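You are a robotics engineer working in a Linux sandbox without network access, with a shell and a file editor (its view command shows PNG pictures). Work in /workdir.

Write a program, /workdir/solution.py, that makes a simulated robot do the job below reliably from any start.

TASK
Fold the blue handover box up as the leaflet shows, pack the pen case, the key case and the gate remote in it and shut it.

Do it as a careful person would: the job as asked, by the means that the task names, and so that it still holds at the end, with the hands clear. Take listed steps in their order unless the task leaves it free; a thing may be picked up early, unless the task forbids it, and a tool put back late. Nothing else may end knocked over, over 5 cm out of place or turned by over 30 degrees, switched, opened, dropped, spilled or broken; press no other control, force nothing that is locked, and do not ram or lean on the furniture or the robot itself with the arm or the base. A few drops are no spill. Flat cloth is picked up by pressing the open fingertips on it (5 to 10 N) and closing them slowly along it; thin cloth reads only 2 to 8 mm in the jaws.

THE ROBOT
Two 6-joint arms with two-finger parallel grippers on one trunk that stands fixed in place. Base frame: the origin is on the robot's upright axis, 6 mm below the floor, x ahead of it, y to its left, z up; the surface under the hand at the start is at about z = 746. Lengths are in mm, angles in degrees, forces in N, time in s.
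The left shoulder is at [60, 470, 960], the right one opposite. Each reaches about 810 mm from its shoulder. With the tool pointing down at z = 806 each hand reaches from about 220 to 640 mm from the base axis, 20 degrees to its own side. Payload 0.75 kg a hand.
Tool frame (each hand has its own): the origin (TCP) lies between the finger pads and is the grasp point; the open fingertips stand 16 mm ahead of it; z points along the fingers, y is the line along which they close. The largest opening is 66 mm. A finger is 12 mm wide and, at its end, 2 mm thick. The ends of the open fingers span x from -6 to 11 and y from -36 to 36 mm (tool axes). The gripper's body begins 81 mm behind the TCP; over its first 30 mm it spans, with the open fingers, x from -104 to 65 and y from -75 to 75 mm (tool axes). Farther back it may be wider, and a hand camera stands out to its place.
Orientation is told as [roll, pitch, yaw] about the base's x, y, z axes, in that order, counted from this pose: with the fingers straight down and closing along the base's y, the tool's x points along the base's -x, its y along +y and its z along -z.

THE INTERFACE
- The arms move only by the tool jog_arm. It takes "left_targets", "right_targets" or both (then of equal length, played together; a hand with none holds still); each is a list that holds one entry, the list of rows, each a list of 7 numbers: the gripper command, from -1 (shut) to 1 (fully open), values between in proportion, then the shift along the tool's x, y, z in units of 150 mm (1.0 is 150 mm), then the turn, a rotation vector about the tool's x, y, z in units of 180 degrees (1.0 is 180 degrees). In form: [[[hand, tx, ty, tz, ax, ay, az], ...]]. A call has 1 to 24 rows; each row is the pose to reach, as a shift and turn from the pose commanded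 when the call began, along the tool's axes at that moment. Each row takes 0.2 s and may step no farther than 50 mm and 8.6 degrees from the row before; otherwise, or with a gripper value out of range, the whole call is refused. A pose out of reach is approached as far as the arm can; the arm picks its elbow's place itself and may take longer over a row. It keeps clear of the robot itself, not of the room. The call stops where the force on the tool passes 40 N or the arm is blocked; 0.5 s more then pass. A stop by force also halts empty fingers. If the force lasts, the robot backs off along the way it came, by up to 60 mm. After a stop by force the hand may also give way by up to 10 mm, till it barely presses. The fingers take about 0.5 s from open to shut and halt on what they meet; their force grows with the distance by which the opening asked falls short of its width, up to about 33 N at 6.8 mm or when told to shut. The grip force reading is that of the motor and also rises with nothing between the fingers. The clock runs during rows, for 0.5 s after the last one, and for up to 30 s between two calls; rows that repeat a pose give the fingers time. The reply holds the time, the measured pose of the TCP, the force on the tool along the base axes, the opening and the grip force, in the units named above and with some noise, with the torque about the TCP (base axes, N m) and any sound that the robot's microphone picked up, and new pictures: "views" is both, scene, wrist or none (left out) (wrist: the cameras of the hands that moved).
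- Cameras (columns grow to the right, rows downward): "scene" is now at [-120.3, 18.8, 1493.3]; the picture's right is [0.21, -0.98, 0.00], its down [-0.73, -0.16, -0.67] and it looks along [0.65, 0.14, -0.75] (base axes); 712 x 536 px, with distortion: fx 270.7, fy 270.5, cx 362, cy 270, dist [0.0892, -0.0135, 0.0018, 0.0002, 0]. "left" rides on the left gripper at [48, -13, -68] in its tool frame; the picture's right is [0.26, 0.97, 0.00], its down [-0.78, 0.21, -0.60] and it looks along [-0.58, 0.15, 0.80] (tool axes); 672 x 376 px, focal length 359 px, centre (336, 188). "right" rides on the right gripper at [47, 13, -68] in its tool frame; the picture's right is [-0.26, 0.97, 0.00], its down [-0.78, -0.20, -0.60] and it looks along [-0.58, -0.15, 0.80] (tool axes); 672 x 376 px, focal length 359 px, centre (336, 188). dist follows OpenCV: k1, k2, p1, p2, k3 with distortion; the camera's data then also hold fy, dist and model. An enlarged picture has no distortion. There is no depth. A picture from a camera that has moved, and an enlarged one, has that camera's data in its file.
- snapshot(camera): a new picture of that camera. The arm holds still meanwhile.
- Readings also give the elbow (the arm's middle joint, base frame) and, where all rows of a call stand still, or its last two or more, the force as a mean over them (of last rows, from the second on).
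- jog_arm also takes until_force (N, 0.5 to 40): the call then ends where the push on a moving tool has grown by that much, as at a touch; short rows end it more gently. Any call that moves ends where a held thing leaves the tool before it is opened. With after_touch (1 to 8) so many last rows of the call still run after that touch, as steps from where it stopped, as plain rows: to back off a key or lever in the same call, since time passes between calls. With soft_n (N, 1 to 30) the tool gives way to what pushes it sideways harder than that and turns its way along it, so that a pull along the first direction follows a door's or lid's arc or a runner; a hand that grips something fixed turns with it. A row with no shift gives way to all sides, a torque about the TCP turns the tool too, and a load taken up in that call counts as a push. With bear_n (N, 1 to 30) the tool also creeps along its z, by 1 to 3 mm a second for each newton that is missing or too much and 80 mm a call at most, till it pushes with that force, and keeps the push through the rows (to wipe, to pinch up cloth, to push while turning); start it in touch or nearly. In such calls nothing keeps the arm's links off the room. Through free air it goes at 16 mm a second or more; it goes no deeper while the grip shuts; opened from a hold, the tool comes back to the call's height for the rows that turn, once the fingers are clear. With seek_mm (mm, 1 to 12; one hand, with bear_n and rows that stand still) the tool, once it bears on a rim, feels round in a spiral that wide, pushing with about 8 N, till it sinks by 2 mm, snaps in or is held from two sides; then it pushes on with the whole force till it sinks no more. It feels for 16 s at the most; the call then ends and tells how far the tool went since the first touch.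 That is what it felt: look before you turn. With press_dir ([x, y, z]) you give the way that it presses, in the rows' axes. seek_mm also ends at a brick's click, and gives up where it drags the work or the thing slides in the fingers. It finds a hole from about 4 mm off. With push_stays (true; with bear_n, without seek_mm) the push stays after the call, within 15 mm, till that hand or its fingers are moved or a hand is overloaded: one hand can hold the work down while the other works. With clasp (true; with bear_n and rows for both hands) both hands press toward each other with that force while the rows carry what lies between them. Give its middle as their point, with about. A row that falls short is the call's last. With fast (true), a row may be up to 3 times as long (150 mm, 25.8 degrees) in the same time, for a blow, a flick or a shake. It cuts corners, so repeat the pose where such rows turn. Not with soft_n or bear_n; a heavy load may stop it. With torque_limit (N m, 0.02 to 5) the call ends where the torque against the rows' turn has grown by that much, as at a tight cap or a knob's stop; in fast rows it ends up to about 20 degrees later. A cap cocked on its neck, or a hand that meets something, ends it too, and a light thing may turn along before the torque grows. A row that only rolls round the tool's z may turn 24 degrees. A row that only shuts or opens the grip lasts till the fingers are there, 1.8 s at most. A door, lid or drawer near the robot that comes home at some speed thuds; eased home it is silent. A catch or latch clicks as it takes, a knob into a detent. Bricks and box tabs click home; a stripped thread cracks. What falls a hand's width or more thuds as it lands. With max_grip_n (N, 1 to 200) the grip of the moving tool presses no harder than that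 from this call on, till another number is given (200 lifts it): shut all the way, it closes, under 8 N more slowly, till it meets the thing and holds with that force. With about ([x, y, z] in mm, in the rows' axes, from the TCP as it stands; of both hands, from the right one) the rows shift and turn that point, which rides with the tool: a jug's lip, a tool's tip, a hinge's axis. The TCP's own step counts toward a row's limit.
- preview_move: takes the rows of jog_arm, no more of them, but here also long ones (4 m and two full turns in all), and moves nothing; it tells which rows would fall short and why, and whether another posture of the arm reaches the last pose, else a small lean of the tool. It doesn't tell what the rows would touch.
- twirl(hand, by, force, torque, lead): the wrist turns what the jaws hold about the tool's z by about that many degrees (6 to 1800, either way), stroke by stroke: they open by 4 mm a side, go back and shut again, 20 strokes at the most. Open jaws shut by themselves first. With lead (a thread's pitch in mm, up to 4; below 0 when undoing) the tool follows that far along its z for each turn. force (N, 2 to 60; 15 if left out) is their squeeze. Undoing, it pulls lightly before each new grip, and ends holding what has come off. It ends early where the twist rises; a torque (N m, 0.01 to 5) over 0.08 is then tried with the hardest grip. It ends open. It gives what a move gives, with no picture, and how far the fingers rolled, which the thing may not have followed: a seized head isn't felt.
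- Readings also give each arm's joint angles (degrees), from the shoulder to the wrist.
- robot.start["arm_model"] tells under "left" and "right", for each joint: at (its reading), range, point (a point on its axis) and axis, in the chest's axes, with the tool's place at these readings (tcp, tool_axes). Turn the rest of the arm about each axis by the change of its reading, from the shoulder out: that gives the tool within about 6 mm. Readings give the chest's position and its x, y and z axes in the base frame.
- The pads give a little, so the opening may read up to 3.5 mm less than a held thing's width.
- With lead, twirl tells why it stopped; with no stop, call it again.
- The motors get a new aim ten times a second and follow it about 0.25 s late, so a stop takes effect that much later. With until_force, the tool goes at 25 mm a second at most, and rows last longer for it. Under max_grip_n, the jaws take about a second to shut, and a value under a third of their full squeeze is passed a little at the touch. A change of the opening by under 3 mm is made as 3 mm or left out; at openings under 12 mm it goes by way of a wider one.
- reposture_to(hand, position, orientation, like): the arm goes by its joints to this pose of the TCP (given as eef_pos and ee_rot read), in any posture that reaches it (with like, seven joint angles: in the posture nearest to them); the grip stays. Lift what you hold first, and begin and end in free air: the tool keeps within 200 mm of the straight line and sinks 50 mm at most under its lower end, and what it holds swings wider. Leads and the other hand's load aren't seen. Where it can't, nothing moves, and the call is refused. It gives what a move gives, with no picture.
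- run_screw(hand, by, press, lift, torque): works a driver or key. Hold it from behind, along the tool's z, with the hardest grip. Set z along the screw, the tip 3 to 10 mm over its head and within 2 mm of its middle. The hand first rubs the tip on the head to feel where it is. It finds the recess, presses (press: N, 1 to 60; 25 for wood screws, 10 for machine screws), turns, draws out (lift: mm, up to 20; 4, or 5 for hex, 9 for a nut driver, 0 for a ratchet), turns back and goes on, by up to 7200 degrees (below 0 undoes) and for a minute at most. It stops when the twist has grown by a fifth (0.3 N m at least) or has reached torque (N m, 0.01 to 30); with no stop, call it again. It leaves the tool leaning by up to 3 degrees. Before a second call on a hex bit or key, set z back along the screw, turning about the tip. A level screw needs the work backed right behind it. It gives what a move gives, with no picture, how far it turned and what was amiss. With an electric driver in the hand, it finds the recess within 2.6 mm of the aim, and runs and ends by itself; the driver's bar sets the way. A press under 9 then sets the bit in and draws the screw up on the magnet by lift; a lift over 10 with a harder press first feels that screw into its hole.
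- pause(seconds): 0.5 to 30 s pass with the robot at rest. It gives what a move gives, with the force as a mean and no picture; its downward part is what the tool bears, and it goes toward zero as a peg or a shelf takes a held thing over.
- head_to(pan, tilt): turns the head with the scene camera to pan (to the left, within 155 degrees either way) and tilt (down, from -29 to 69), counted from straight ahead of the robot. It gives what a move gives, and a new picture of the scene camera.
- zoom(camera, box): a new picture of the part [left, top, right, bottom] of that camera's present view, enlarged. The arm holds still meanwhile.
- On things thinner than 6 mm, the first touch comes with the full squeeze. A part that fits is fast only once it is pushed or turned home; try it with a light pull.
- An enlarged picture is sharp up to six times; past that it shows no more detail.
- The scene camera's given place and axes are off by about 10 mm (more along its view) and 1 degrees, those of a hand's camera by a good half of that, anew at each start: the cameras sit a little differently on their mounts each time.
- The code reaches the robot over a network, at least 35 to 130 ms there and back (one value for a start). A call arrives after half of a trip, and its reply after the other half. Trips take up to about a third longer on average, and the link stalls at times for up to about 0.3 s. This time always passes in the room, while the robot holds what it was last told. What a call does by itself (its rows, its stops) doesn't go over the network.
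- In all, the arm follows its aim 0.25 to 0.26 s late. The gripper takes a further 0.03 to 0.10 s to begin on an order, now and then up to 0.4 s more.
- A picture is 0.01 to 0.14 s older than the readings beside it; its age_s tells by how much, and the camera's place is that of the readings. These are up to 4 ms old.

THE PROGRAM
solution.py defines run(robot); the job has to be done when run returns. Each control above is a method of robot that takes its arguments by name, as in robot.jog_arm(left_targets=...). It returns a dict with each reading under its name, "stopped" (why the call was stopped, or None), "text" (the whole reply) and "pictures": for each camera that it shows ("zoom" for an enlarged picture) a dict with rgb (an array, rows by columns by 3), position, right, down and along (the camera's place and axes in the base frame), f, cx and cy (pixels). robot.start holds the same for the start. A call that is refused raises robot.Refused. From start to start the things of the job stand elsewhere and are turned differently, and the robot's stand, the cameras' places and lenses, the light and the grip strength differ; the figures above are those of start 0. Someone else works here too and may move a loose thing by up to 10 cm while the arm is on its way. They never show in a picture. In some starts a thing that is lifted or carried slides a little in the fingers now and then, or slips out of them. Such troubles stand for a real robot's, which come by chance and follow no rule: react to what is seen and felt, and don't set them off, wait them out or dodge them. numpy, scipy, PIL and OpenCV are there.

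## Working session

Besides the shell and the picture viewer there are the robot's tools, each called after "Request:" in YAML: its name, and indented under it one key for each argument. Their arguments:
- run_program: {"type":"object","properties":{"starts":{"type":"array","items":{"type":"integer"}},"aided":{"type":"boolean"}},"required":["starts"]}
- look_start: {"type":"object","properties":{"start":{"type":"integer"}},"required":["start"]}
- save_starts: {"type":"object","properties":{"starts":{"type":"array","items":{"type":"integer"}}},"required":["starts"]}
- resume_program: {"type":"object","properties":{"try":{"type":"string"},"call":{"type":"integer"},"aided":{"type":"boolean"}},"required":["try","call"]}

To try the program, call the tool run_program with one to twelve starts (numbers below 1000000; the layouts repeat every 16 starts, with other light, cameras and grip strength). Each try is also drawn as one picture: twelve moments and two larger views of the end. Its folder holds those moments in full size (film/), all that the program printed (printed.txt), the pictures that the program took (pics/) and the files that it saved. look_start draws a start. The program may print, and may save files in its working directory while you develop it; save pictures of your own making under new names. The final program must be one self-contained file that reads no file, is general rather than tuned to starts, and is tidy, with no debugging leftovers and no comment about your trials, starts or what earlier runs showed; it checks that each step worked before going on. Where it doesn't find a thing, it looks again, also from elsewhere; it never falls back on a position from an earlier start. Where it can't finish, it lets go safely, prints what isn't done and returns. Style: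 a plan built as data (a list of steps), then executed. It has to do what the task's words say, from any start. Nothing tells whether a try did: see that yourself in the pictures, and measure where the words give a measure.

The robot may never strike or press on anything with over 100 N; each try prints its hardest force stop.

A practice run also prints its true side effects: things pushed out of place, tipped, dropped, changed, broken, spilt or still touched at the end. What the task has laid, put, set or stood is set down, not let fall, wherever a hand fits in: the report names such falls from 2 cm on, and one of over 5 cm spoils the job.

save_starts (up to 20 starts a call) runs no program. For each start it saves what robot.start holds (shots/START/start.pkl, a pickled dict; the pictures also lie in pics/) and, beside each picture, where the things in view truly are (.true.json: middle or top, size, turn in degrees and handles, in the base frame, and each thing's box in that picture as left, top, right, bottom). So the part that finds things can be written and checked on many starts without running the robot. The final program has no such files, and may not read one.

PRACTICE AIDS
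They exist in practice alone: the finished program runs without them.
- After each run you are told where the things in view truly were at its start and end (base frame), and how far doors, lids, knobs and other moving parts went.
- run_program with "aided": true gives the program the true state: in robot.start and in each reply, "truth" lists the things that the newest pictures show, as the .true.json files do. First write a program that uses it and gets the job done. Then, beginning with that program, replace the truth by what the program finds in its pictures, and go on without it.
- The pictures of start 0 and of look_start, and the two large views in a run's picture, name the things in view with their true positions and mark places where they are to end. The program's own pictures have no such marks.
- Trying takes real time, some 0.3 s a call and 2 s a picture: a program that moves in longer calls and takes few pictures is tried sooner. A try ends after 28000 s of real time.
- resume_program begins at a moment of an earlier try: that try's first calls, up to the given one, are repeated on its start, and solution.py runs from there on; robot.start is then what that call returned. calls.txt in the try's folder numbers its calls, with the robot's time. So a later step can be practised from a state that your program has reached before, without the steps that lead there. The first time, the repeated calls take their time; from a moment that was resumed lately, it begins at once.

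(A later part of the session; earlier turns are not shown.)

Request:
run_program:
  starts: [412,413,414,415,418,422,424,426,428,429,430,431]

```text
start 412: the program ran to its end; ended at 1715 s after 778 calls; force stops 0; side effects: none; picture: runs/126_start412/film.png
truly, at the start (base frame, mm): blue handover box middle [351.0, 93.0, 739.0], turned 25.0 degrees; pen case middle [484.0, -251.0, 752.0], turned 86.0 degrees; blue handover box inside top [350.0, 95.0, 740.0], turned 25.0 degrees; key case middle [609.0, -288.0, 752.0], turned 89.0 degrees; gate remote middle [550.0, -237.0, 751.0], turned 77.0 degrees; blue handover box front wall middle [395.0, -2.0, 739.0], turned to -0.0 degrees (shut 90.0, open 0.0); handover goods tray middle [548.0, -257.0, 742.0], turned 84.0 degrees; blue handover box left side middle [242.0, 44.0, 739.0], turned to -0.0 degrees (shut 90.0, open 0.0); blue handover box back wall middle [308.0, 189.0, 739.0], turned to -0.0 degrees (shut 90.0, open 0.0); blue handover box wall top middle [407.0, -28.0, 739.0], turned to -0.0 degrees (shut 90.0, open 0.0); blue handover box right side middle [460.0, 143.0, 739.0], turned to -0.0 degrees (shut 90.0, open 0.0); blue handover box left front ear middle [286.0, -52.0, 739.0], turned to -0.0 degrees (shut 90.0, open 0.0); blue handover box inner wall middle [418.0, -54.0, 739.0], turned to -0.0 degrees (shut 90.0, open 0.0); blue handover box right front ear middle [503.0, 47.0, 739.0], turned to -0.0 degrees (shut 90.0, open 0.0); blue handover box right back ear middle [416.0, 238.0, 739.0], turned to 0.0 degrees (shut 90.0, open 0.0); blue handover box lid middle [266.0, 279.0, 739.0], turned to -0.0 degrees (shut 90.0, open 0.0)
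truly, at the end (base frame, mm): blue handover box middle [386.0, 53.0, 739.0], turned 18.0 degrees; pen case middle [380.0, 81.0, 750.0], turned 17.0 degrees; blue handover box inside top [385.0, 55.0, 740.0], turned 18.0 degrees; key case middle [359.0, 20.0, 750.0], turned 17.0 degrees; gate remote middle [434.0, 43.0, 749.0], turned 17.0 degrees
truly, parts that move: blue handover box front wall turns from 90 (shut) to 0 (open) degrees: -0 at the start, -0.1 to 90.4 on the way, 89.5 at the end; blue handover box left side turns from 90 (shut) to 0 (open) degrees: -0 at the start, -0 to 145 on the way, 89.7 at the end; blue handover box back wall turns from 90 (shut) to 0 (open) degrees: -0 at the start, -1.3 to 90.5 on the way, 87.7 at the end; blue handover box wall top turns from 90 (shut) to 0 (open) degrees: -0 at the start, -0 to 98.9 on the way, 92.5 at the end; blue handover box right side turns from 90 (shut) to 0 (open) degrees: -0 at the start, -0 to 144.9 on the way, 89.7 at the end; blue handover box left front ear turns from 90 (shut) to 0 (open) degrees: -0 at the start, -19.9 to 144.3 on the way, 89.6 at the end; blue handover box inner wall turns from 90 (shut) to 0 (open) degrees: -0 at the start, -0 to 105.2 on the way, 86.7 at the end; blue handover box right front ear turns from 90 (shut) to 0 (open) degrees: -0 at the start, -19.7 to 139.6 on the way, 89.6 at the end
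While trying to crease the second side well: the box was moved
The box is folded, packed and shut.

start 413: the program ran to its end; ended at 1706 s after 752 calls; force stops 0; side effects: none; picture: runs/126_start413/film.png
truly, at the start (base frame, mm): blue handover box middle [387.0, 195.0, 745.0], turned -12.0 degrees; pen case middle [330.0, -173.0, 758.0], turned 79.0 degrees; blue handover box inside top [387.0, 196.0, 746.0], turned -12.0 degrees; key case middle [450.0, -225.0, 758.0], turned 82.0 degrees; gate remote middle [397.0, -167.0, 757.0], turned 70.0 degrees; handover goods tray middle [393.0, -187.0, 748.0], turned 77.0 degrees; blue handover box inner wall middle [354.0, 36.0, 745.0], turned to -0.0 degrees (shut 90.0, open 0.0); blue handover box left front ear middle [248.0, 116.0, 745.0], turned to -0.0 degrees (shut 90.0, open 0.0); blue handover box wall top middle [360.0, 64.0, 745.0], turned to -0.0 degrees (shut 90.0, open 0.0); blue handover box front wall middle [365.0, 92.0, 745.0], turned to -0.0 degrees (shut 90.0, open 0.0); blue handover box left side middle [269.0, 219.0, 745.0], turned to -0.0 degrees (shut 90.0, open 0.0); blue handover box right front ear middle [483.0, 68.0, 745.0], turned to -0.0 degrees (shut 90.0, open 0.0); blue handover box left back ear middle [291.0, 321.0, 745.0], turned to 0.0 degrees (shut 90.0, open 0.0); blue handover box back wall middle [408.0, 297.0, 745.0], turned to -0.0 degrees (shut 90.0, open 0.0); blue handover box right side middle [504.0, 170.0, 745.0], turned to 0.0 degrees (shut 90.0, open 0.0); blue handover box right back ear middle [525.0, 273.0, 745.0], turned to 0.0 degrees (shut 90.0, open 0.0)
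truly, at the end (base frame, mm): blue handover box middle [415.0, 40.0, 745.0], turned 14.0 degrees; pen case middle [400.0, 69.0, 756.0], turned 10.0 degrees; blue handover box inside top [415.0, 42.0, 746.0], turned 14.0 degrees; key case middle [382.0, 6.0, 756.0], turned 13.0 degrees; gate remote middle [465.0, 27.0, 755.0], turned -166.0 degrees
truly, parts that move: blue handover box inner wall turns from 90 (shut) to 0 (open) degrees: -0 at the start, -0 to 103 on the way, 85.8 at the end; blue handover box left front ear turns from 90 (shut) to 0 (open) degrees: -0 at the start, -17.2 to 136.7 on the way, 89.6 at the end; blue handover box wall top turns from 90 (shut) to 0 (open) degrees: -0 at the start, -0 to 96.3 on the way, 93.4 at the end; blue handover box front wall turns from 90 (shut) to 0 (open) degrees: -0 at the start, -0.1 to 90.4 on the way, 89.5 at the end; blue handover box left side turns from 90 (shut) to 0 (open) degrees: -0 at the start, -0 to 143.9 on the way, 89.7 at the end; blue handover box right front ear turns from 90 (shut) to 0 (open) degrees: -0 at the start, -18 to 142.1 on the way, 89.6 at the end; blue handover box left back ear turns from 90 (shut) to 0 (open) degrees: 0 at the start, -17.5 to 143.5 on the way, 89.5 at the end; blue handover box back wall turns from 90 (shut) to 0 (open) degrees: -0 at the start, -0.2 to 90.5 on the way, 87.7 at the end
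The box is folded, packed and shut.

start 414: the program ran to its end; ended at 2281 s after 987 calls; force stops 2, the hardest at 40 N; side effects: none; picture: runs/126_start414/film.png
truly, at the start (base frame, mm): blue handover box middle [413.0, 20.0, 742.0], turned -37.0 degrees; pen case middle [399.0, -366.0, 755.0], turned -100.0 degrees; blue handover box inside top [414.0, 22.0, 743.0], turned -37.0 degrees; key case middle [278.0, -316.0, 755.0], turned -97.0 degrees; gate remote middle [332.0, -373.0, 754.0], turned -109.0 degrees; blue handover box left front ear middle [255.0, 8.0, 742.0], turned to -0.0 degrees (shut 90.0, open 0.0); blue handover box front wall middle [350.0, -63.0, 742.0], turned to -0.0 degrees (shut 90.0, open 0.0); blue handover box wall top middle [333.0, -87.0, 742.0], turned to -0.0 degrees (shut 90.0, open 0.0); blue handover box left side middle [317.0, 92.0, 742.0], turned to 0.0 degrees (shut 90.0, open 0.0); blue handover box inner wall middle [316.0, -109.0, 742.0], turned to 0.0 degrees (shut 90.0, open 0.0); handover goods tray middle [336.0, -353.0, 745.0], turned -102.0 degrees; blue handover box left back ear middle [380.0, 176.0, 742.0], turned to 0.0 degrees (shut 90.0, open 0.0); blue handover box right front ear middle [446.0, -135.0, 742.0], turned to -0.0 degrees (shut 90.0, open 0.0); blue handover box back wall middle [476.0, 104.0, 742.0], turned to -0.0 degrees (shut 90.0, open 0.0); blue handover box right side middle [509.0, -51.0, 742.0], turned to 0.0 degrees (shut 90.0, open 0.0); blue handover box right back ear middle [571.0, 32.0, 742.0], turned to 0.0 degrees (shut 90.0, open 0.0)
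truly, at the end (base frame, mm): blue handover box middle [429.0, 1.0, 742.0], turned 15.0 degrees; blue handover box inside top [428.0, 2.0, 743.0], turned 15.0 degrees; gate remote middle [474.0, -12.0, 752.0], turned 15.0 degrees; handover goods tray middle [336.0, -353.0, 745.0], turned -102.0 degrees
truly, parts that move: blue handover box left front ear turns from 90 (shut) to 0 (open) degrees: -0 at the start, -19.4 to 144.8 on the way, 89.6 at the end; blue handover box front wall turns from 90 (shut) to 0 (open) degrees: -0 at the start, -1.9 to 91.7 on the way, 89.5 at the end; blue handover box wall top turns from 90 (shut) to 0 (open) degrees: -0 at the start, -0.1 to 93.9 on the way, 84.3 at the end; blue handover box left side turns from 90 (shut) to 0 (open) degrees: 0 at the start, 0 to 144.7 on the way, 89.7 at the end; blue handover box inner wall turns from 90 (shut) to 0 (open) degrees: 0 at the start, 0 to 123.4 on the way, 94.8 at the end; blue handover box left back ear turns from 90 (shut) to 0 (open) degrees: 0 at the start, -19.7 to 137.1 on the way, 89.5 at the end; blue handover box right front ear turns from 90 (shut) to 0 (open) degrees: -0 at the start, -18 to 126.2 on the way, 89.6 at the end; blue handover box back wall turns from 90 (shut) to 0 (open) degrees: -0 at the start, -2.6 to 90.5 on the way, 87.7 at the end
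While trying to raise the first side: the left arm was stopped: stopped in row 3 (left hand): the force on the tool passed its limit at 40 N (the readings are from after the stop); the commanded pose is now the measured one
While trying to raise the second side: the left arm was stopped: stopped in row 13 (left hand): the force on the tool passed its limit at 40 N (the readings are from after the stop); the commanded pose is now the measured one
While trying to roll the inner wall over into its slots: the front wall has not locked
The box is folded, packed and shut.

start 415: the program ran to its end; ended at 4222 s after 2048 calls; force stops 0; side effects: none; picture: runs/126_start415/film.png
truly, at the start (base frame, mm): blue handover box middle [354.0, 232.0, 734.0], turned -18.0 degrees; pen case middle [461.0, -88.0, 747.0], turned -63.0 degrees; blue handover box inside top [355.0, 233.0, 735.0], turned -18.0 degrees; key case middle [335.0, -120.0, 747.0], turned -60.0 degrees; gate remote middle [412.0, -133.0, 746.0], turned -72.0 degrees; handover goods tray middle [403.0, -115.0, 737.0], turned -65.0 degrees; blue handover box inner wall middle [305.0, 77.0, 734.0], turned to -0.0 degrees (shut 90.0, open 0.0); blue handover box front wall middle [322.0, 132.0, 734.0], turned to -0.0 degrees (shut 90.0, open 0.0); blue handover box right side middle [468.0, 195.0, 734.0], turned to 0.0 degrees (shut 90.0, open 0.0); blue handover box wall top middle [314.0, 104.0, 734.0], turned to -0.0 degrees (shut 90.0, open 0.0); blue handover box back wall middle [386.0, 331.0, 734.0], turned to -0.0 degrees (shut 90.0, open 0.0); blue handover box right front ear middle [436.0, 95.0, 734.0], turned to -0.0 degrees (shut 90.0, open 0.0); blue handover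 box left side middle [240.0, 268.0, 734.0], turned to 0.0 degrees (shut 90.0, open 0.0); blue handover box right back ear middle [500.0, 294.0, 734.0], turned to 0.0 degrees (shut 90.0, open 0.0); blue handover box left front ear middle [208.0, 168.0, 734.0], turned to -0.0 degrees (shut 90.0, open 0.0); blue handover box left back ear middle [272.0, 367.0, 734.0], turned to 0.0 degrees (shut 90.0, open 0.0)
truly, at the end (base frame, mm): blue handover box middle [327.0, 92.0, 734.0], turned 8.0 degrees; pen case middle [337.0, 122.0, 753.0], turned -173.0 degrees; blue handover box inside top [327.0, 94.0, 735.0], turned 8.0 degrees; key case middle [296.0, 51.0, 745.0], turned -162.0 degrees; gate remote middle [381.0, 72.0, 744.0], turned -165.0 degrees; blue handover box lid flap middle [293.0, 339.0, 856.0], turned to 62.2 degrees (shut 90.0, open 0.0); blue handover box right lid wing middle [390.0, 282.0, 817.0], turned to 91.8 degrees (shut 90.0, open 0.0); blue handover box lid middle [301.0, 277.0, 798.0], turned to -1.2 degrees (shut 90.0, open 0.0); blue handover box left lid wing middle [216.0, 258.0, 816.0], turned to 95.9 degrees (shut 90.0, open 0.0)
truly, parts that move: blue handover box inner wall turns from 90 (shut) to 0 (open) degrees: -0 at the start, -0 to 123.8 on the way, 97.1 at the end; blue handover box front wall turns from 90 (shut) to 0 (open) degrees: -0 at the start, -0.2 to 90.6 on the way, 89.5 at the end; blue handover box right side turns from 90 (shut) to 0 (open) degrees: 0 at the start, 0 to 143.5 on the way, 89 at the end; blue handover box wall top turns from 90 (shut) to 0 (open) degrees: -0 at the start, -0 to 90.1 on the way, 82 at the end; blue handover box back wall turns from 90 (shut) to 0 (open) degrees: -0 at the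 start, -0.7 to 80.7 on the way, 31.5 at the end; blue handover box right front ear turns from 90 (shut) to 0 (open) degrees: -0 at the start, -16.3 to 141.9 on the way, 89.6 at the end; blue handover box left side turns from 90 (shut) to 0 (open) degrees: 0 at the start, 0 to 144.7 on the way, 90.9 at the end; blue handover box right back ear turns from 90 (shut) to 0 (open) degrees: 0 at the start, -16.6 to 148.9 on the way, 88.2 at the end
While trying to crease the front wall's top: the right arm was stopped: stopped in row 20 (right hand): the arm was blocked (hand on something outside); the commanded pose is now the measured one
While trying to roll the inner wall over into its slots: the front wall has not locked
While trying to draw nearer and pack what lay too far off: the pen case does not lie in its place
While trying to draw nearer and pack what lay too far off: the pen case does not lie in its place
While trying to draw nearer and pack what lay too far off: the pen case does not lie in its place
While trying to draw nearer and pack what lay too far off: the pen case does not lie in its place
While trying to draw nearer and pack what lay too far off: the pen case does not lie in its place
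While trying to draw nearer and pack what lay too far off: the pen case does not lie in its place
While trying to draw nearer and pack what lay too far off: the pen case does not lie in its place
While trying to draw nearer and pack what lay too far off: the pen case does not lie in its place
Not done: draw nearer and pack what lay too far off; see that all three lie in the box; shut the lid

start 418: the program ran to its end; ended at 1710 s after 778 calls; force stops 0; side effects: none; picture: runs/126_start418/film.png
truly, at the start (base frame, mm): blue handover box middle [410.0, 181.0, 742.0], turned 14.0 degrees; pen case middle [421.0, -165.0, 755.0], turned -94.0 degrees; blue handover box inside top [409.0, 182.0, 743.0], turned 14.0 degrees; key case middle [296.0, -127.0, 755.0], turned -91.0 degrees; gate remote middle [355.0, -178.0, 754.0], turned -103.0 degrees; blue handover box left side middle [293.0, 153.0, 742.0], turned to 0.0 degrees (shut 90.0, open 0.0); blue handover box left front ear middle [318.0, 51.0, 742.0], turned to -0.0 degrees (shut 90.0, open 0.0); handover goods tray middle [357.0, -159.0, 745.0], turned -96.0 degrees; blue handover box left back ear middle [269.0, 254.0, 742.0], turned to 0.0 degrees (shut 90.0, open 0.0); blue handover box front wall middle [434.0, 79.0, 742.0], turned to -0.0 degrees (shut 90.0, open 0.0); blue handover box wall top middle [441.0, 51.0, 742.0], turned to -0.0 degrees (shut 90.0, open 0.0); blue handover box back wall middle [385.0, 283.0, 742.0], turned to -0.0 degrees (shut 90.0, open 0.0); blue handover box inner wall middle [448.0, 23.0, 742.0], turned to -0.0 degrees (shut 90.0, open 0.0); blue handover box right side middle [526.0, 209.0, 742.0], turned to 0.0 degrees (shut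 90.0, open 0.0); blue handover box left lid wing middle [255.0, 357.0, 742.0], turned to 0.0 degrees (shut 90.0, open 0.0); blue handover box right front ear middle [550.0, 107.0, 742.0], turned to -0.0 degrees (shut 90.0, open 0.0)
truly, at the end (base frame, mm): blue handover box middle [416.0, 82.0, 742.0], turned 19.0 degrees; blue handover box inside top [415.0, 84.0, 743.0], turned 19.0 degrees; key case middle [387.0, 46.0, 753.0], turned -160.0 degrees
truly, parts that move: blue handover box left side turns from 90 (shut) to 0 (open) degrees: 0 at the start, 0 to 144.8 on the way, 89.7 at the end; blue handover box left front ear turns from 90 (shut) to 0 (open) degrees: -0 at the start, -19.5 to 134.7 on the way, 89.6 at the end; blue handover box left back ear turns from 90 (shut) to 0 (open) degrees: 0 at the start, -19.7 to 144 on the way, 89.5 at the end; blue handover box front wall turns from 90 (shut) to 0 (open) degrees: -0 at the start, -0.2 to 90 on the way, 89.5 at the end; blue handover box wall top turns from 90 (shut) to 0 (open) degrees: -0 at the start, -0 to 97.2 on the way, 92.7 at the end; blue handover box back wall turns from 90 (shut) to 0 (open) degrees: -0 at the start, -2.1 to 90.5 on the way, 87.7 at the end; blue handover box inner wall turns from 90 (shut) to 0 (open) degrees: -0 at the start, -0 to 105.5 on the way, 86.5 at the end; blue handover box right side turns from 90 (shut) to 0 (open) degrees: 0 at the start, 0 to 144.5 on the way, 89.8 at the end
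The box is folded, packed and shut.

start 422: the program ran to its end; ended at 1989 s after 903 calls; force stops 3, the hardest at 44 N; side effects: none; picture: runs/126_start422/film.png
truly, at the start (base frame, mm): blue handover box middle [400.0, 77.0, 732.0], turned 18.0 degrees; pen case middle [425.0, -229.0, 745.0], turned -84.0 degrees; blue handover box inside top [399.0, 79.0, 733.0], turned 18.0 degrees; key case middle [295.0, -212.0, 745.0], turned -81.0 degrees; gate remote middle [362.0, -253.0, 744.0], turned -93.0 degrees; blue handover box left side middle [286.0, 41.0, 732.0], turned to 0.0 degrees (shut 90.0, open 0.0); blue handover box left back ear middle [254.0, 140.0, 732.0], turned to 0.0 degrees (shut 90.0, open 0.0); handover goods tray middle [361.0, -233.0, 735.0], turned -86.0 degrees; blue handover box left front ear middle [318.0, -59.0, 732.0], turned to -0.0 degrees (shut 90.0, open 0.0); blue handover box back wall middle [368.0, 177.0, 732.0], turned to -0.0 degrees (shut 90.0, open 0.0); blue handover box front wall middle [432.0, -23.0, 732.0], turned to -0.0 degrees (shut 90.0, open 0.0); blue handover box wall top middle [440.0, -50.0, 732.0], turned to -0.0 degrees (shut 90.0, open 0.0); blue handover box inner wall middle [449.0, -78.0, 732.0], turned to -0.0 degrees (shut 90.0, open 0.0); blue handover box left lid wing middle [233.0, 242.0, 732.0], turned to 0.0 degrees (shut 90.0, open 0.0); blue handover box lid middle [338.0, 272.0, 732.0], turned to 0.0 degrees (shut 90.0, open 0.0); blue handover box right side middle [514.0, 113.0, 732.0], turned to 0.0 degrees (shut 90.0, open 0.0)
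truly, at the end (base frame, mm): blue handover box middle [414.0, 32.0, 732.0], turned 18.0 degrees; blue handover box inside top [413.0, 34.0, 733.0], turned 18.0 degrees; gate remote middle [461.0, 21.0, 742.0], turned 17.0 degrees; handover goods tray middle [361.0, -234.0, 735.0], turned -87.0 degrees
truly, parts that move: blue handover box left side turns from 90 (shut) to 0 (open) degrees: 0 at the start, 0 to 144.1 on the way, 89.7 at the end; blue handover box left back ear turns from 90 (shut) to 0 (open) degrees: 0 at the start, -18.1 to 143.6 on the way, 89.5 at the end; blue handover box left front ear turns from 90 (shut) to 0 (open) degrees: -0 at the start, -17.8 to 144.4 on the way, 89.6 at the end; blue handover box back wall turns from 90 (shut) to 0 (open) degrees: -0 at the start, -0.6 to 90.5 on the way, 87.7 at the end; blue handover box front wall turns from 90 (shut) to 0 (open) degrees: -0 at the start, -0 to 90.4 on the way, 89.4 at the end; blue handover box wall top turns from 90 (shut) to 0 (open) degrees: -0 at the start, -0 to 96.7 on the way, 90.6 at the end; blue handover box inner wall turns from 90 (shut) to 0 (open) degrees: -0 at the start, -0 to 103.4 on the way, 88.6 at the end; blue handover box left lid wing turns from 90 (shut) to 0 (open) degrees: 0 at the start, -3.5 to 163.3 on the way, 95.8 at the end
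While trying to raise the first side: the left arm was stopped: stopped in row 7 (left hand): the force on the tool passed its limit at 40 N (the readings are from after the stop); the commanded pose is now the measured one
While trying to crease the first side well: the box was moved
While trying to raise the second side: the left arm was stopped: stopped in row 2 (left hand): the force on the tool passed its limit at 44 N (the readings are from after the stop); the commanded pose is now the measured one
While trying to raise the second side: the left arm was stopped: stopped in row 9 (left hand): the force on the tool passed its limit at 40 N (the readings are from after the stop); the commanded pose is now the measured one
The box is folded, packed and shut.

start 424: the program ran to its end; ended at 1629 s after 728 calls; force stops 0; side effects: none; picture: runs/126_start424/film.png
truly, at the start (base frame, mm): blue handover box middle [443.0, 265.0, 740.0], turned -169.0 degrees; pen case middle [592.0, -143.0, 753.0], turned -79.0 degrees; blue handover box inside top [443.0, 263.0, 741.0], turned -169.0 degrees; key case middle [461.0, -139.0, 753.0], turned -76.0 degrees; gate remote middle [532.0, -173.0, 752.0], turned -88.0 degrees; blue handover box right side middle [325.0, 242.0, 740.0], turned to 0.0 degrees (shut 90.0, open 0.0); blue handover box right back ear middle [345.0, 140.0, 740.0], turned to 0.0 degrees (shut 90.0, open 0.0); blue handover box back wall middle [463.0, 162.0, 740.0], turned to -0.0 degrees (shut 90.0, open 0.0); blue handover box right lid wing middle [375.0, 40.0, 740.0], turned to 0.0 degrees (shut 90.0, open 0.0); blue handover box right front ear middle [306.0, 345.0, 740.0], turned to -0.0 degrees (shut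 90.0, open 0.0); blue handover box lid flap middle [499.0, -29.0, 740.0], turned to 0.0 degrees (shut 90.0, open 0.0); blue handover box front wall middle [423.0, 367.0, 740.0], turned to -0.0 degrees (shut 90.0, open 0.0); handover goods tray middle [528.0, -153.0, 743.0], turned -81.0 degrees; blue handover box lid middle [481.0, 64.0, 740.0], turned to 0.0 degrees (shut 90.0, open 0.0); blue handover box wall top middle [418.0, 396.0, 740.0], turned to -0.0 degrees (shut 90.0, open 0.0); blue handover box left side middle [560.0, 287.0, 740.0], turned to 0.0 degrees (shut 90.0, open 0.0)
truly, at the end (base frame, mm): blue handover box middle [394.0, 21.0, 740.0], turned 17.0 degrees; pen case middle [385.0, 46.0, 751.0], turned 18.0 degrees; blue handover box inside top [394.0, 23.0, 741.0], turned 17.0 degrees; key case middle [364.0, -15.0, 751.0], turned 17.0 degrees
truly, parts that move: blue handover box right side turns from 90 (shut) to 0 (open) degrees: 0 at the start, 0 to 144.5 on the way, 89.8 at the end; blue handover box right back ear turns from 90 (shut) to 0 (open) degrees: 0 at the start, -19 to 153.1 on the way, 89.5 at the end; blue handover box back wall turns from 90 (shut) to 0 (open) degrees: -0 at the start, -0.3 to 90.5 on the way, 87.7 at the end; blue handover box right lid wing turns from 90 (shut) to 0 (open) degrees: 0 at the start, -1.2 to 156.6 on the way, 92.7 at the end; blue handover box right front ear turns from 90 (shut) to 0 (open) degrees: -0 at the start, -18.7 to 136.3 on the way, 89.6 at the end; blue handover box lid flap turns from 90 (shut) to 0 (open) degrees: 0 at the start, -19.4 to 110.9 on the way, 84.9 at the end; blue handover box front wall turns from 90 (shut) to 0 (open) degrees: -0 at the start, -0.1 to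 90.4 on the way, 89.5 at the end; blue handover box lid turns from 90 (shut) to 0 (open) degrees: 0 at the start, -1.4 to 94.9 on the way, 94.9 at the end
The box is folded, packed and shut.

start 426: the program ran to its end; ended at 1705 s after 785 calls; force stops 1, the hardest at 40 N; side effects: none; picture: runs/126_start426/film.png
truly, at the start (base frame, mm): blue handover box middle [404.0, 202.0, 741.0], turned 51.0 degrees; pen case middle [583.0, -99.0, 754.0], turned -70.0 degrees; blue handover box inside top [403.0, 203.0, 742.0], turned 51.0 degrees; key case middle [454.0, -114.0, 754.0], turned -67.0 degrees; gate remote middle [528.0, -137.0, 753.0], turned -79.0 degrees; blue handover box back wall middle [322.0, 268.0, 741.0], turned to -0.0 degrees (shut 90.0, open 0.0); blue handover box right side middle [479.0, 295.0, 741.0], turned to -0.0 degrees (shut 90.0, open 0.0); blue handover box right back ear middle [398.0, 360.0, 741.0], turned to 0.0 degrees (shut 90.0, open 0.0); blue handover box front wall middle [485.0, 136.0, 741.0], turned to -0.0 degrees (shut 90.0, open 0.0); blue handover box right front ear middle [561.0, 228.0, 741.0], turned to -0.0 degrees (shut 90.0, open 0.0); blue handover box lid middle [245.0, 330.0, 741.0], turned to -0.0 degrees (shut 90.0, open 0.0); blue handover box right lid wing middle [311.0, 417.0, 741.0], turned to 0.0 degrees (shut 90.0, open 0.0); blue handover box left side middle [328.0, 109.0, 741.0], turned to 0.0 degrees (shut 90.0, open 0.0); blue handover box left back ear middle [248.0, 175.0, 741.0], turned to 0.0 degrees (shut 90.0, open 0.0); blue handover box wall top middle [508.0, 117.0, 741.0], turned to -0.0 degrees (shut 90.0, open 0.0); blue handover box inner wall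 middle [530.0, 100.0, 741.0], turned to -0.0 degrees (shut 90.0, open 0.0)
truly, at the end (base frame, mm): blue handover box middle [409.0, 42.0, 741.0], turned 19.0 degrees; pen case middle [403.0, 69.0, 752.0], turned -162.0 degrees; blue handover box inside top [408.0, 43.0, 742.0], turned 19.0 degrees; key case middle [380.0, 6.0, 752.0], turned -162.0 degrees; gate remote middle [462.0, 33.0, 751.0], turned -162.0 degrees
truly, parts that move: blue handover box back wall turns from 90 (shut) to 0 (open) degrees: -0 at the start, -0.3 to 90.5 on the way, 87.7 at the end; blue handover box right side turns from 90 (shut) to 0 (open) degrees: -0 at the start, -0 to 144.1 on the way, 89.8 at the end; blue handover box right back ear turns from 90 (shut) to 0 (open) degrees: 0 at the start, -18.1 to 148.7 on the way, 89.5 at the end; blue handover box front wall turns from 90 (shut) to 0 (open) degrees: -0 at the start, -0.1 to 90 on the way, 89.5 at the end; blue handover box right front ear turns from 90 (shut) to 0 (open) degrees: -0 at the start, -17.8 to 141 on the way, 89.6 at the end; blue handover box lid turns from 90 (shut) to 0 (open) degrees: -0 at the start, -2 to 94.9 on the way, 94.9 at the end; blue handover box right lid wing turns from 90 (shut) to 0 (open) degrees: 0 at the start, -0.8 to 161.6 on the way, 94.2 at the end; blue handover box left side turns from 90 (shut) to 0 (open) degrees: 0 at the start, 0 to 144.5 on the way, 89.8 at the end
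While trying to roll the inner wall over into its slots: the right arm was stopped: stopped in row 5 (right hand): the force on the tool passed its limit at 40 N (the readings are from after the stop); the commanded pose is now the measured one
The box is folded, packed and shut.

start 428: the program ran to its end; ended at 1888 s after 813 calls; force stops 5, the hardest at 48 N; side effects: none; picture: runs/126_start428/film.png
truly, at the start (base frame, mm): blue handover box middle [351.0, 93.0, 732.0], turned 25.0 degrees; pen case middle [484.0, -251.0, 746.0], turned 86.0 degrees; blue handover box inside top [350.0, 95.0, 734.0], turned 25.0 degrees; key case middle [609.0, -288.0, 746.0], turned 89.0 degrees; gate remote middle [550.0, -237.0, 745.0], turned 77.0 degrees; blue handover box front wall middle [395.0, -2.0, 732.0], turned to -0.0 degrees (shut 90.0, open 0.0); blue handover box left side middle [242.0, 44.0, 732.0], turned to -0.0 degrees (shut 90.0, open 0.0); blue handover box back wall middle [308.0, 189.0, 732.0], turned to -0.0 degrees (shut 90.0, open 0.0); blue handover box wall top middle [407.0, -28.0, 732.0], turned to -0.0 degrees (shut 90.0, open 0.0); blue handover box right side middle [460.0, 143.0, 732.0], turned to -0.0 degrees (shut 90.0, open 0.0); blue handover box left front ear middle [286.0, -52.0, 732.0], turned to -0.0 degrees (shut 90.0, open 0.0); blue handover box inner wall middle [418.0, -54.0, 732.0], turned to -0.0 degrees (shut 90.0, open 0.0); blue handover box right front ear middle [503.0, 47.0, 732.0], turned to -0.0 degrees (shut 90.0, open 0.0); blue handover box right back ear middle [416.0, 238.0, 732.0], turned to 0.0 degrees (shut 90.0, open 0.0); blue handover box lid middle [266.0, 279.0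, 732.0], turned to -0.0 degrees (shut 90.0, open 0.0); blue handover box right lid wing middle [364.0, 327.0, 732.0], turned to 0.0 degrees (shut 90.0, open 0.0)
truly, at the end (base frame, mm): blue handover box middle [372.0, 71.0, 732.0], turned 9.0 degrees; pen case middle [484.0, -251.0, 746.0], turned 86.0 degrees; blue handover box inside top [372.0, 73.0, 734.0], turned 9.0 degrees; key case middle [609.0, -288.0, 746.0], turned 89.0 degrees; gate remote middle [550.0, -237.0, 745.0], turned 77.0 degrees; blue handover box lid flap middle [327.0, 367.0, 732.0], turned to 0.0 degrees (shut 90.0, open 0.0); blue handover box lid middle [341.0, 273.0, 732.0], turned to 0.0 degrees (shut 90.0, open 0.0)
truly, parts that move: blue handover box front wall turns from 90 (shut) to 0 (open) degrees: -0 at the start, -0.1 to 60.3 on the way, 9 at the end; blue handover box left side turns from 90 (shut) to 0 (open) degrees: -0 at the start, -0 to 144.4 on the way, 69.4 at the end; blue handover box back wall turns from 90 (shut) to 0 (open) degrees: -0 at the start, -0.9 to 3.9 on the way, -0 at the end; blue handover box wall top turns from 90 (shut) to 0 (open) degrees: -0 at the start, -10.4 to 9.2 on the way, -2.6 at the end; blue handover box right side turns from 90 (shut) to 0 (open) degrees: -0 at the start, -0 to 144.7 on the way, 86 at the end; blue handover box left front ear turns from 90 (shut) to 0 (open) degrees: -0 at the start, -18.5 to 150.2 on the way, 79.2 at the end; blue handover box inner wall turns from 90 (shut) to 0 (open) degrees: -0 at the start, -52.4 to 8 on the way, -12.6 at the end; blue handover box right front ear turns from 90 (shut) to 0 (open) degrees: -0 at the start, -19.1 to 141.7 on the way, 83.7 at the end
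While trying to crease the second side well: the box was moved
While trying to crease the front wall's top: the right arm was stopped: stopped in row 19 (right hand): the arm was blocked (hand on something outside); the commanded pose is now the measured one
While trying to crease the front wall's top: the right arm was stopped: stopped in row 1 (right hand): the force on the tool passed its limit at 44 N (the readings are from after the stop); the commanded pose is now the measured one
While trying to crease the front wall's top: the wall's top takes no crease
While trying to crease the front wall's top: the right arm was stopped: stopped in row 1 (right hand): the force on the tool passed its limit at 40 N (the readings are from after the stop); the commanded pose is now the measured one
While trying to crease the front wall's top: the wall's top takes no crease
While trying to crease the front wall's top: the right arm was stopped: stopped in row 1 (right hand): the force on the tool passed its limit at 44 N (the readings are from after the stop); the commanded pose is now the measured one
While trying to crease the front wall's top: the right arm was stopped: stopped in row 2 (right hand): the force on the tool passed its limit at 48 N (the readings are from after the stop); the commanded pose is now the measured one
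While trying to crease the front wall's top: the right arm was stopped: stopped in row 1 (right hand): the force on the tool passed its limit at 40 N (the readings are from after the stop); the commanded pose is now the measured one
Not done: crease the front wall's top; roll the inner wall over into its slots; square the left back ear; square the right back ear; raise the back wall; fold in the lid's left wing; crease the left wing well; fold in the lid's right wing; crease the right wing well; fold in the lid's flap; pack the pen case; pack the key case; pack the gate remote; draw nearer and pack what lay too far off; see that all three lie in the box; shut the lid

start 429: the program ran to its end; ended at 1853 s after 838 calls; force stops 0; side effects: none; picture: runs/126_start429/film.png
truly, at the start (base frame, mm): blue handover box middle [387.0, 195.0, 735.0], turned -12.0 degrees; pen case middle [330.0, -173.0, 749.0], turned 79.0 degrees; blue handover box inside top [387.0, 196.0, 737.0], turned -12.0 degrees; key case middle [450.0, -225.0, 749.0], turned 82.0 degrees; gate remote middle [397.0, -167.0, 748.0], turned 70.0 degrees; handover goods tray middle [393.0, -187.0, 739.0], turned 77.0 degrees; blue handover box front wall middle [365.0, 92.0, 735.0], turned to -0.0 degrees (shut 90.0, open 0.0); blue handover box wall top middle [360.0, 64.0, 735.0], turned to -0.0 degrees (shut 90.0, open 0.0); blue handover box left front ear middle [248.0, 116.0, 735.0], turned to -0.0 degrees (shut 90.0, open 0.0); blue handover box left side middle [269.0, 219.0, 735.0], turned to -0.0 degrees (shut 90.0, open 0.0); blue handover box inner wall middle [354.0, 36.0, 735.0], turned to -0.0 degrees (shut 90.0, open 0.0); blue handover box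 right front ear middle [483.0, 68.0, 735.0], turned to -0.0 degrees (shut 90.0, open 0.0); blue handover box right side middle [504.0, 170.0, 735.0], turned to 0.0 degrees (shut 90.0, open 0.0); blue handover box back wall middle [408.0, 297.0, 735.0], turned to -0.0 degrees (shut 90.0, open 0.0); blue handover box left back ear middle [291.0, 321.0, 735.0], turned to 0.0 degrees (shut 90.0, open 0.0); blue handover box right back ear middle [525.0, 273.0, 735.0], turned to 0.0 degrees (shut 90.0, open 0.0)
truly, at the end (base frame, mm): blue handover box middle [405.0, 25.0, 735.0], turned 8.0 degrees; pen case middle [393.0, 58.0, 747.0], turned 10.0 degrees
truly, parts that move: blue handover box front wall turns from 90 (shut) to 0 (open) degrees: -0 at the start, -0.1 to 90.4 on the way, 89.5 at the end; blue handover box wall top turns from 90 (shut) to 0 (open) degrees: -0 at the start, -0 to 97.9 on the way, 92.2 at the end; blue handover box left front ear turns from 90 (shut) to 0 (open) degrees: -0 at the start, -15.4 to 137.7 on the way, 89.6 at the end; blue handover box left side turns from 90 (shut) to 0 (open) degrees: -0 at the start, -0 to 143.4 on the way, 89.7 at the end; blue handover box inner wall turns from 90 (shut) to 0 (open) degrees: -0 at the start, -0 to 107.2 on the way, 87 at the end; blue handover box right front ear turns from 90 (shut) to 0 (open) degrees: -0 at the start, -18.6 to 140.4 on the way, 89.6 at the end; blue handover box right side turns from 90 (shut) to 0 (open) degrees: 0 at the start, 0 to 144.4 on the way, 89.7 at the end; blue handover box back wall turns from 90 (shut) to 0 (open) degrees: -0 at the start, -0.5 to 90.5 on the way, 87.7 at the end
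The box is folded, packed and shut.

start 430: the program ran to its end; ended at 1823 s after 800 calls; force stops 0; side effects: none; picture: runs/126_start430/film.png
truly, at the start (base frame, mm): blue handover box middle [413.0, 21.0, 747.0], turned -37.0 degrees; pen case middle [399.0, -366.0, 760.0], turned -100.0 degrees; blue handover box inside top [414.0, 22.0, 748.0], turned -37.0 degrees; key case middle [279.0, -316.0, 760.0], turned -97.0 degrees; gate remote middle [332.0, -373.0, 759.0], turned -109.0 degrees; blue handover box left front ear middle [255.0, 8.0, 747.0], turned to -0.0 degrees (shut 90.0, open 0.0); blue handover box front wall middle [350.0, -63.0, 747.0], turned to -0.0 degrees (shut 90.0, open 0.0); blue handover box wall top middle [333.0, -86.0, 747.0], turned to -0.0 degrees (shut 90.0, open 0.0); blue handover box left side middle [317.0, 92.0, 747.0], turned to 0.0 degrees (shut 90.0, open 0.0); blue handover box inner wall middle [316.0, -109.0, 747.0], turned to 0.0 degrees (shut 90.0, open 0.0); blue handover box left back ear middle [380.0, 176.0, 747.0], turned to 0.0 degrees (shut 90.0, open 0.0); blue handover box right front ear middle [446.0, -135.0, 747.0], turned to -0.0 degrees (shut 90.0, open 0.0); blue handover box back wall middle [476.0, 104.0, 747.0], turned to -0.0 degrees (shut 90.0, open 0.0); blue handover box right side middle [509.0, -51.0, 747.0], turned to 0.0 degrees (shut 90.0, open 0.0); handover goods tray middle [336.0, -353.0, 750.0], turned -102.0 degrees; blue handover box right back ear middle [571.0, 32.0, 747.0], turned to 0.0 degrees (shut 90.0, open 0.0)
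truly, at the end (base frame, mm): blue handover box middle [427.0, 30.0, 747.0], turned 18.0 degrees; blue handover box inside top [426.0, 32.0, 748.0], turned 18.0 degrees; key case middle [395.0, -6.0, 758.0], turned 18.0 degrees; handover goods tray middle [336.0, -353.0, 750.0], turned -102.0 degrees
truly, parts that move: blue handover box left front ear turns from 90 (shut) to 0 (open) degrees: -0 at the start, -19.2 to 144.5 on the way, 89.6 at the end; blue handover box front wall turns from 90 (shut) to 0 (open) degrees: -0 at the start, -0 to 90.4 on the way, 89.4 at the end; blue handover box wall top turns from 90 (shut) to 0 (open) degrees: -0 at the start, -0 to 94.7 on the way, 91.2 at the end; blue handover box left side turns from 90 (shut) to 0 (open) degrees: 0 at the start, 0 to 144.7 on the way, 89.7 at the end; blue handover box inner wall turns from 90 (shut) to 0 (open) degrees: 0 at the start, 0 to 104.7 on the way, 88 at the end; blue handover box left back ear turns from 90 (shut) to 0 (open) degrees: 0 at the start, -19.5 to 144.2 on the way, 89.5 at the end; blue handover box right front ear turns from 90 (shut) to 0 (open) degrees: -0 at the start, -19.8 to 141.6 on the way, 89.6 at the end; blue handover box back wall turns from 90 (shut) to 0 (open) degrees: -0 at the start, -0.3 to 90.5 on the way, 87.7 at the end
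The box is folded, packed and shut.

start 431: the program ran to its end; ended at 1872 s after 828 calls; force stops 1, the hardest at 40 N; side effects: none; picture: runs/126_start431/film.png
truly, at the start (base frame, mm): blue handover box middle [354.0, 232.0, 737.0], turned -18.0 degrees; pen case middle [461.0, -88.0, 750.0], turned -63.0 degrees; blue handover box inside top [355.0, 233.0, 738.0], turned -18.0 degrees; key case middle [335.0, -120.0, 750.0], turned -60.0 degrees; gate remote middle [412.0, -133.0, 749.0], turned -72.0 degrees; blue handover box right back ear middle [500.0, 294.0, 737.0], turned to 0.0 degrees (shut 90.0, open 0.0); blue handover box back wall middle [386.0, 331.0, 737.0], turned to -0.0 degrees (shut 90.0, open 0.0); blue handover box right lid wing middle [522.0, 396.0, 737.0], turned to 0.0 degrees (shut 90.0, open 0.0); blue handover box right side middle [468.0, 195.0, 737.0], turned to 0.0 degrees (shut 90.0, open 0.0); handover box leaflet middle [684.0, 362.0, 868.0], turned -71.0 degrees; blue handover box lid middle [417.0, 426.0, 737.0], turned to 0.0 degrees (shut 90.0, open 0.0); blue handover box left back ear middle [272.0, 367.0, 737.0], turned to 0.0 degrees (shut 90.0, open 0.0); blue handover box lid flap middle [446.0, 517.0, 737.0], turned to 0.0 degrees (shut 90.0, open 0.0); blue handover box left lid wing middle [314.0, 462.0, 737.0], turned to 0.0 degrees (shut 90.0, open 0.0); blue handover box right front ear middle [436.0, 95.0, 737.0], turned to -0.0 degrees (shut 90.0, open 0.0); blue handover box front wall middle [322.0, 132.0, 737.0], turned to -0.0 degrees (shut 90.0, open 0.0)
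truly, at the end (base frame, mm): blue handover box middle [370.0, 109.0, 737.0], turned 12.0 degrees; pen case middle [365.0, 139.0, 748.0], turned 12.0 degrees; blue handover box inside top [369.0, 110.0, 738.0], turned 12.0 degrees; key case middle [338.0, 77.0, 748.0], turned -168.0 degrees; gate remote middle [420.0, 94.0, 747.0], turned -168.0 degrees
truly, parts that move: blue handover box right back ear turns from 90 (shut) to 0 (open) degrees: 0 at the start, -18.2 to 142.5 on the way, 89.5 at the end; blue handover box back wall turns from 90 (shut) to 0 (open) degrees: -0 at the start, -0.9 to 90.5 on the way, 87.7 at the end; blue handover box right lid wing turns from 90 (shut) to 0 (open) degrees: 0 at the start, 0 to 165.1 on the way, 97.4 at the end; blue handover box right side turns from 90 (shut) to 0 (open) degrees: 0 at the start, 0 to 144.2 on the way, 89.7 at the end; blue handover box lid turns from 90 (shut) to 0 (open) degrees: 0 at the start, -3.1 to 94.9 on the way, 94.8 at the end; blue handover box left back ear turns from 90 (shut) to 0 (open) degrees: 0 at the start, -20 to 142.8 on the way, 89.5 at the end; blue handover box lid flap turns from 90 (shut) to 0 (open) degrees: 0 at the start, -22.8 to 106.4 on the way, 84.9 at the end; blue handover box left lid wing turns from 90 (shut) to 0 (open) degrees: 0 at the start, -5.7 to 161.1 on the way, 95.8 at the end
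While trying to raise the second side: the left arm was stopped: stopped in row 3 (left hand): the force on the tool passed its limit at 40 N (the readings are from after the stop); the commanded pose is now the measured one
The box is folded, packed and shut.
```

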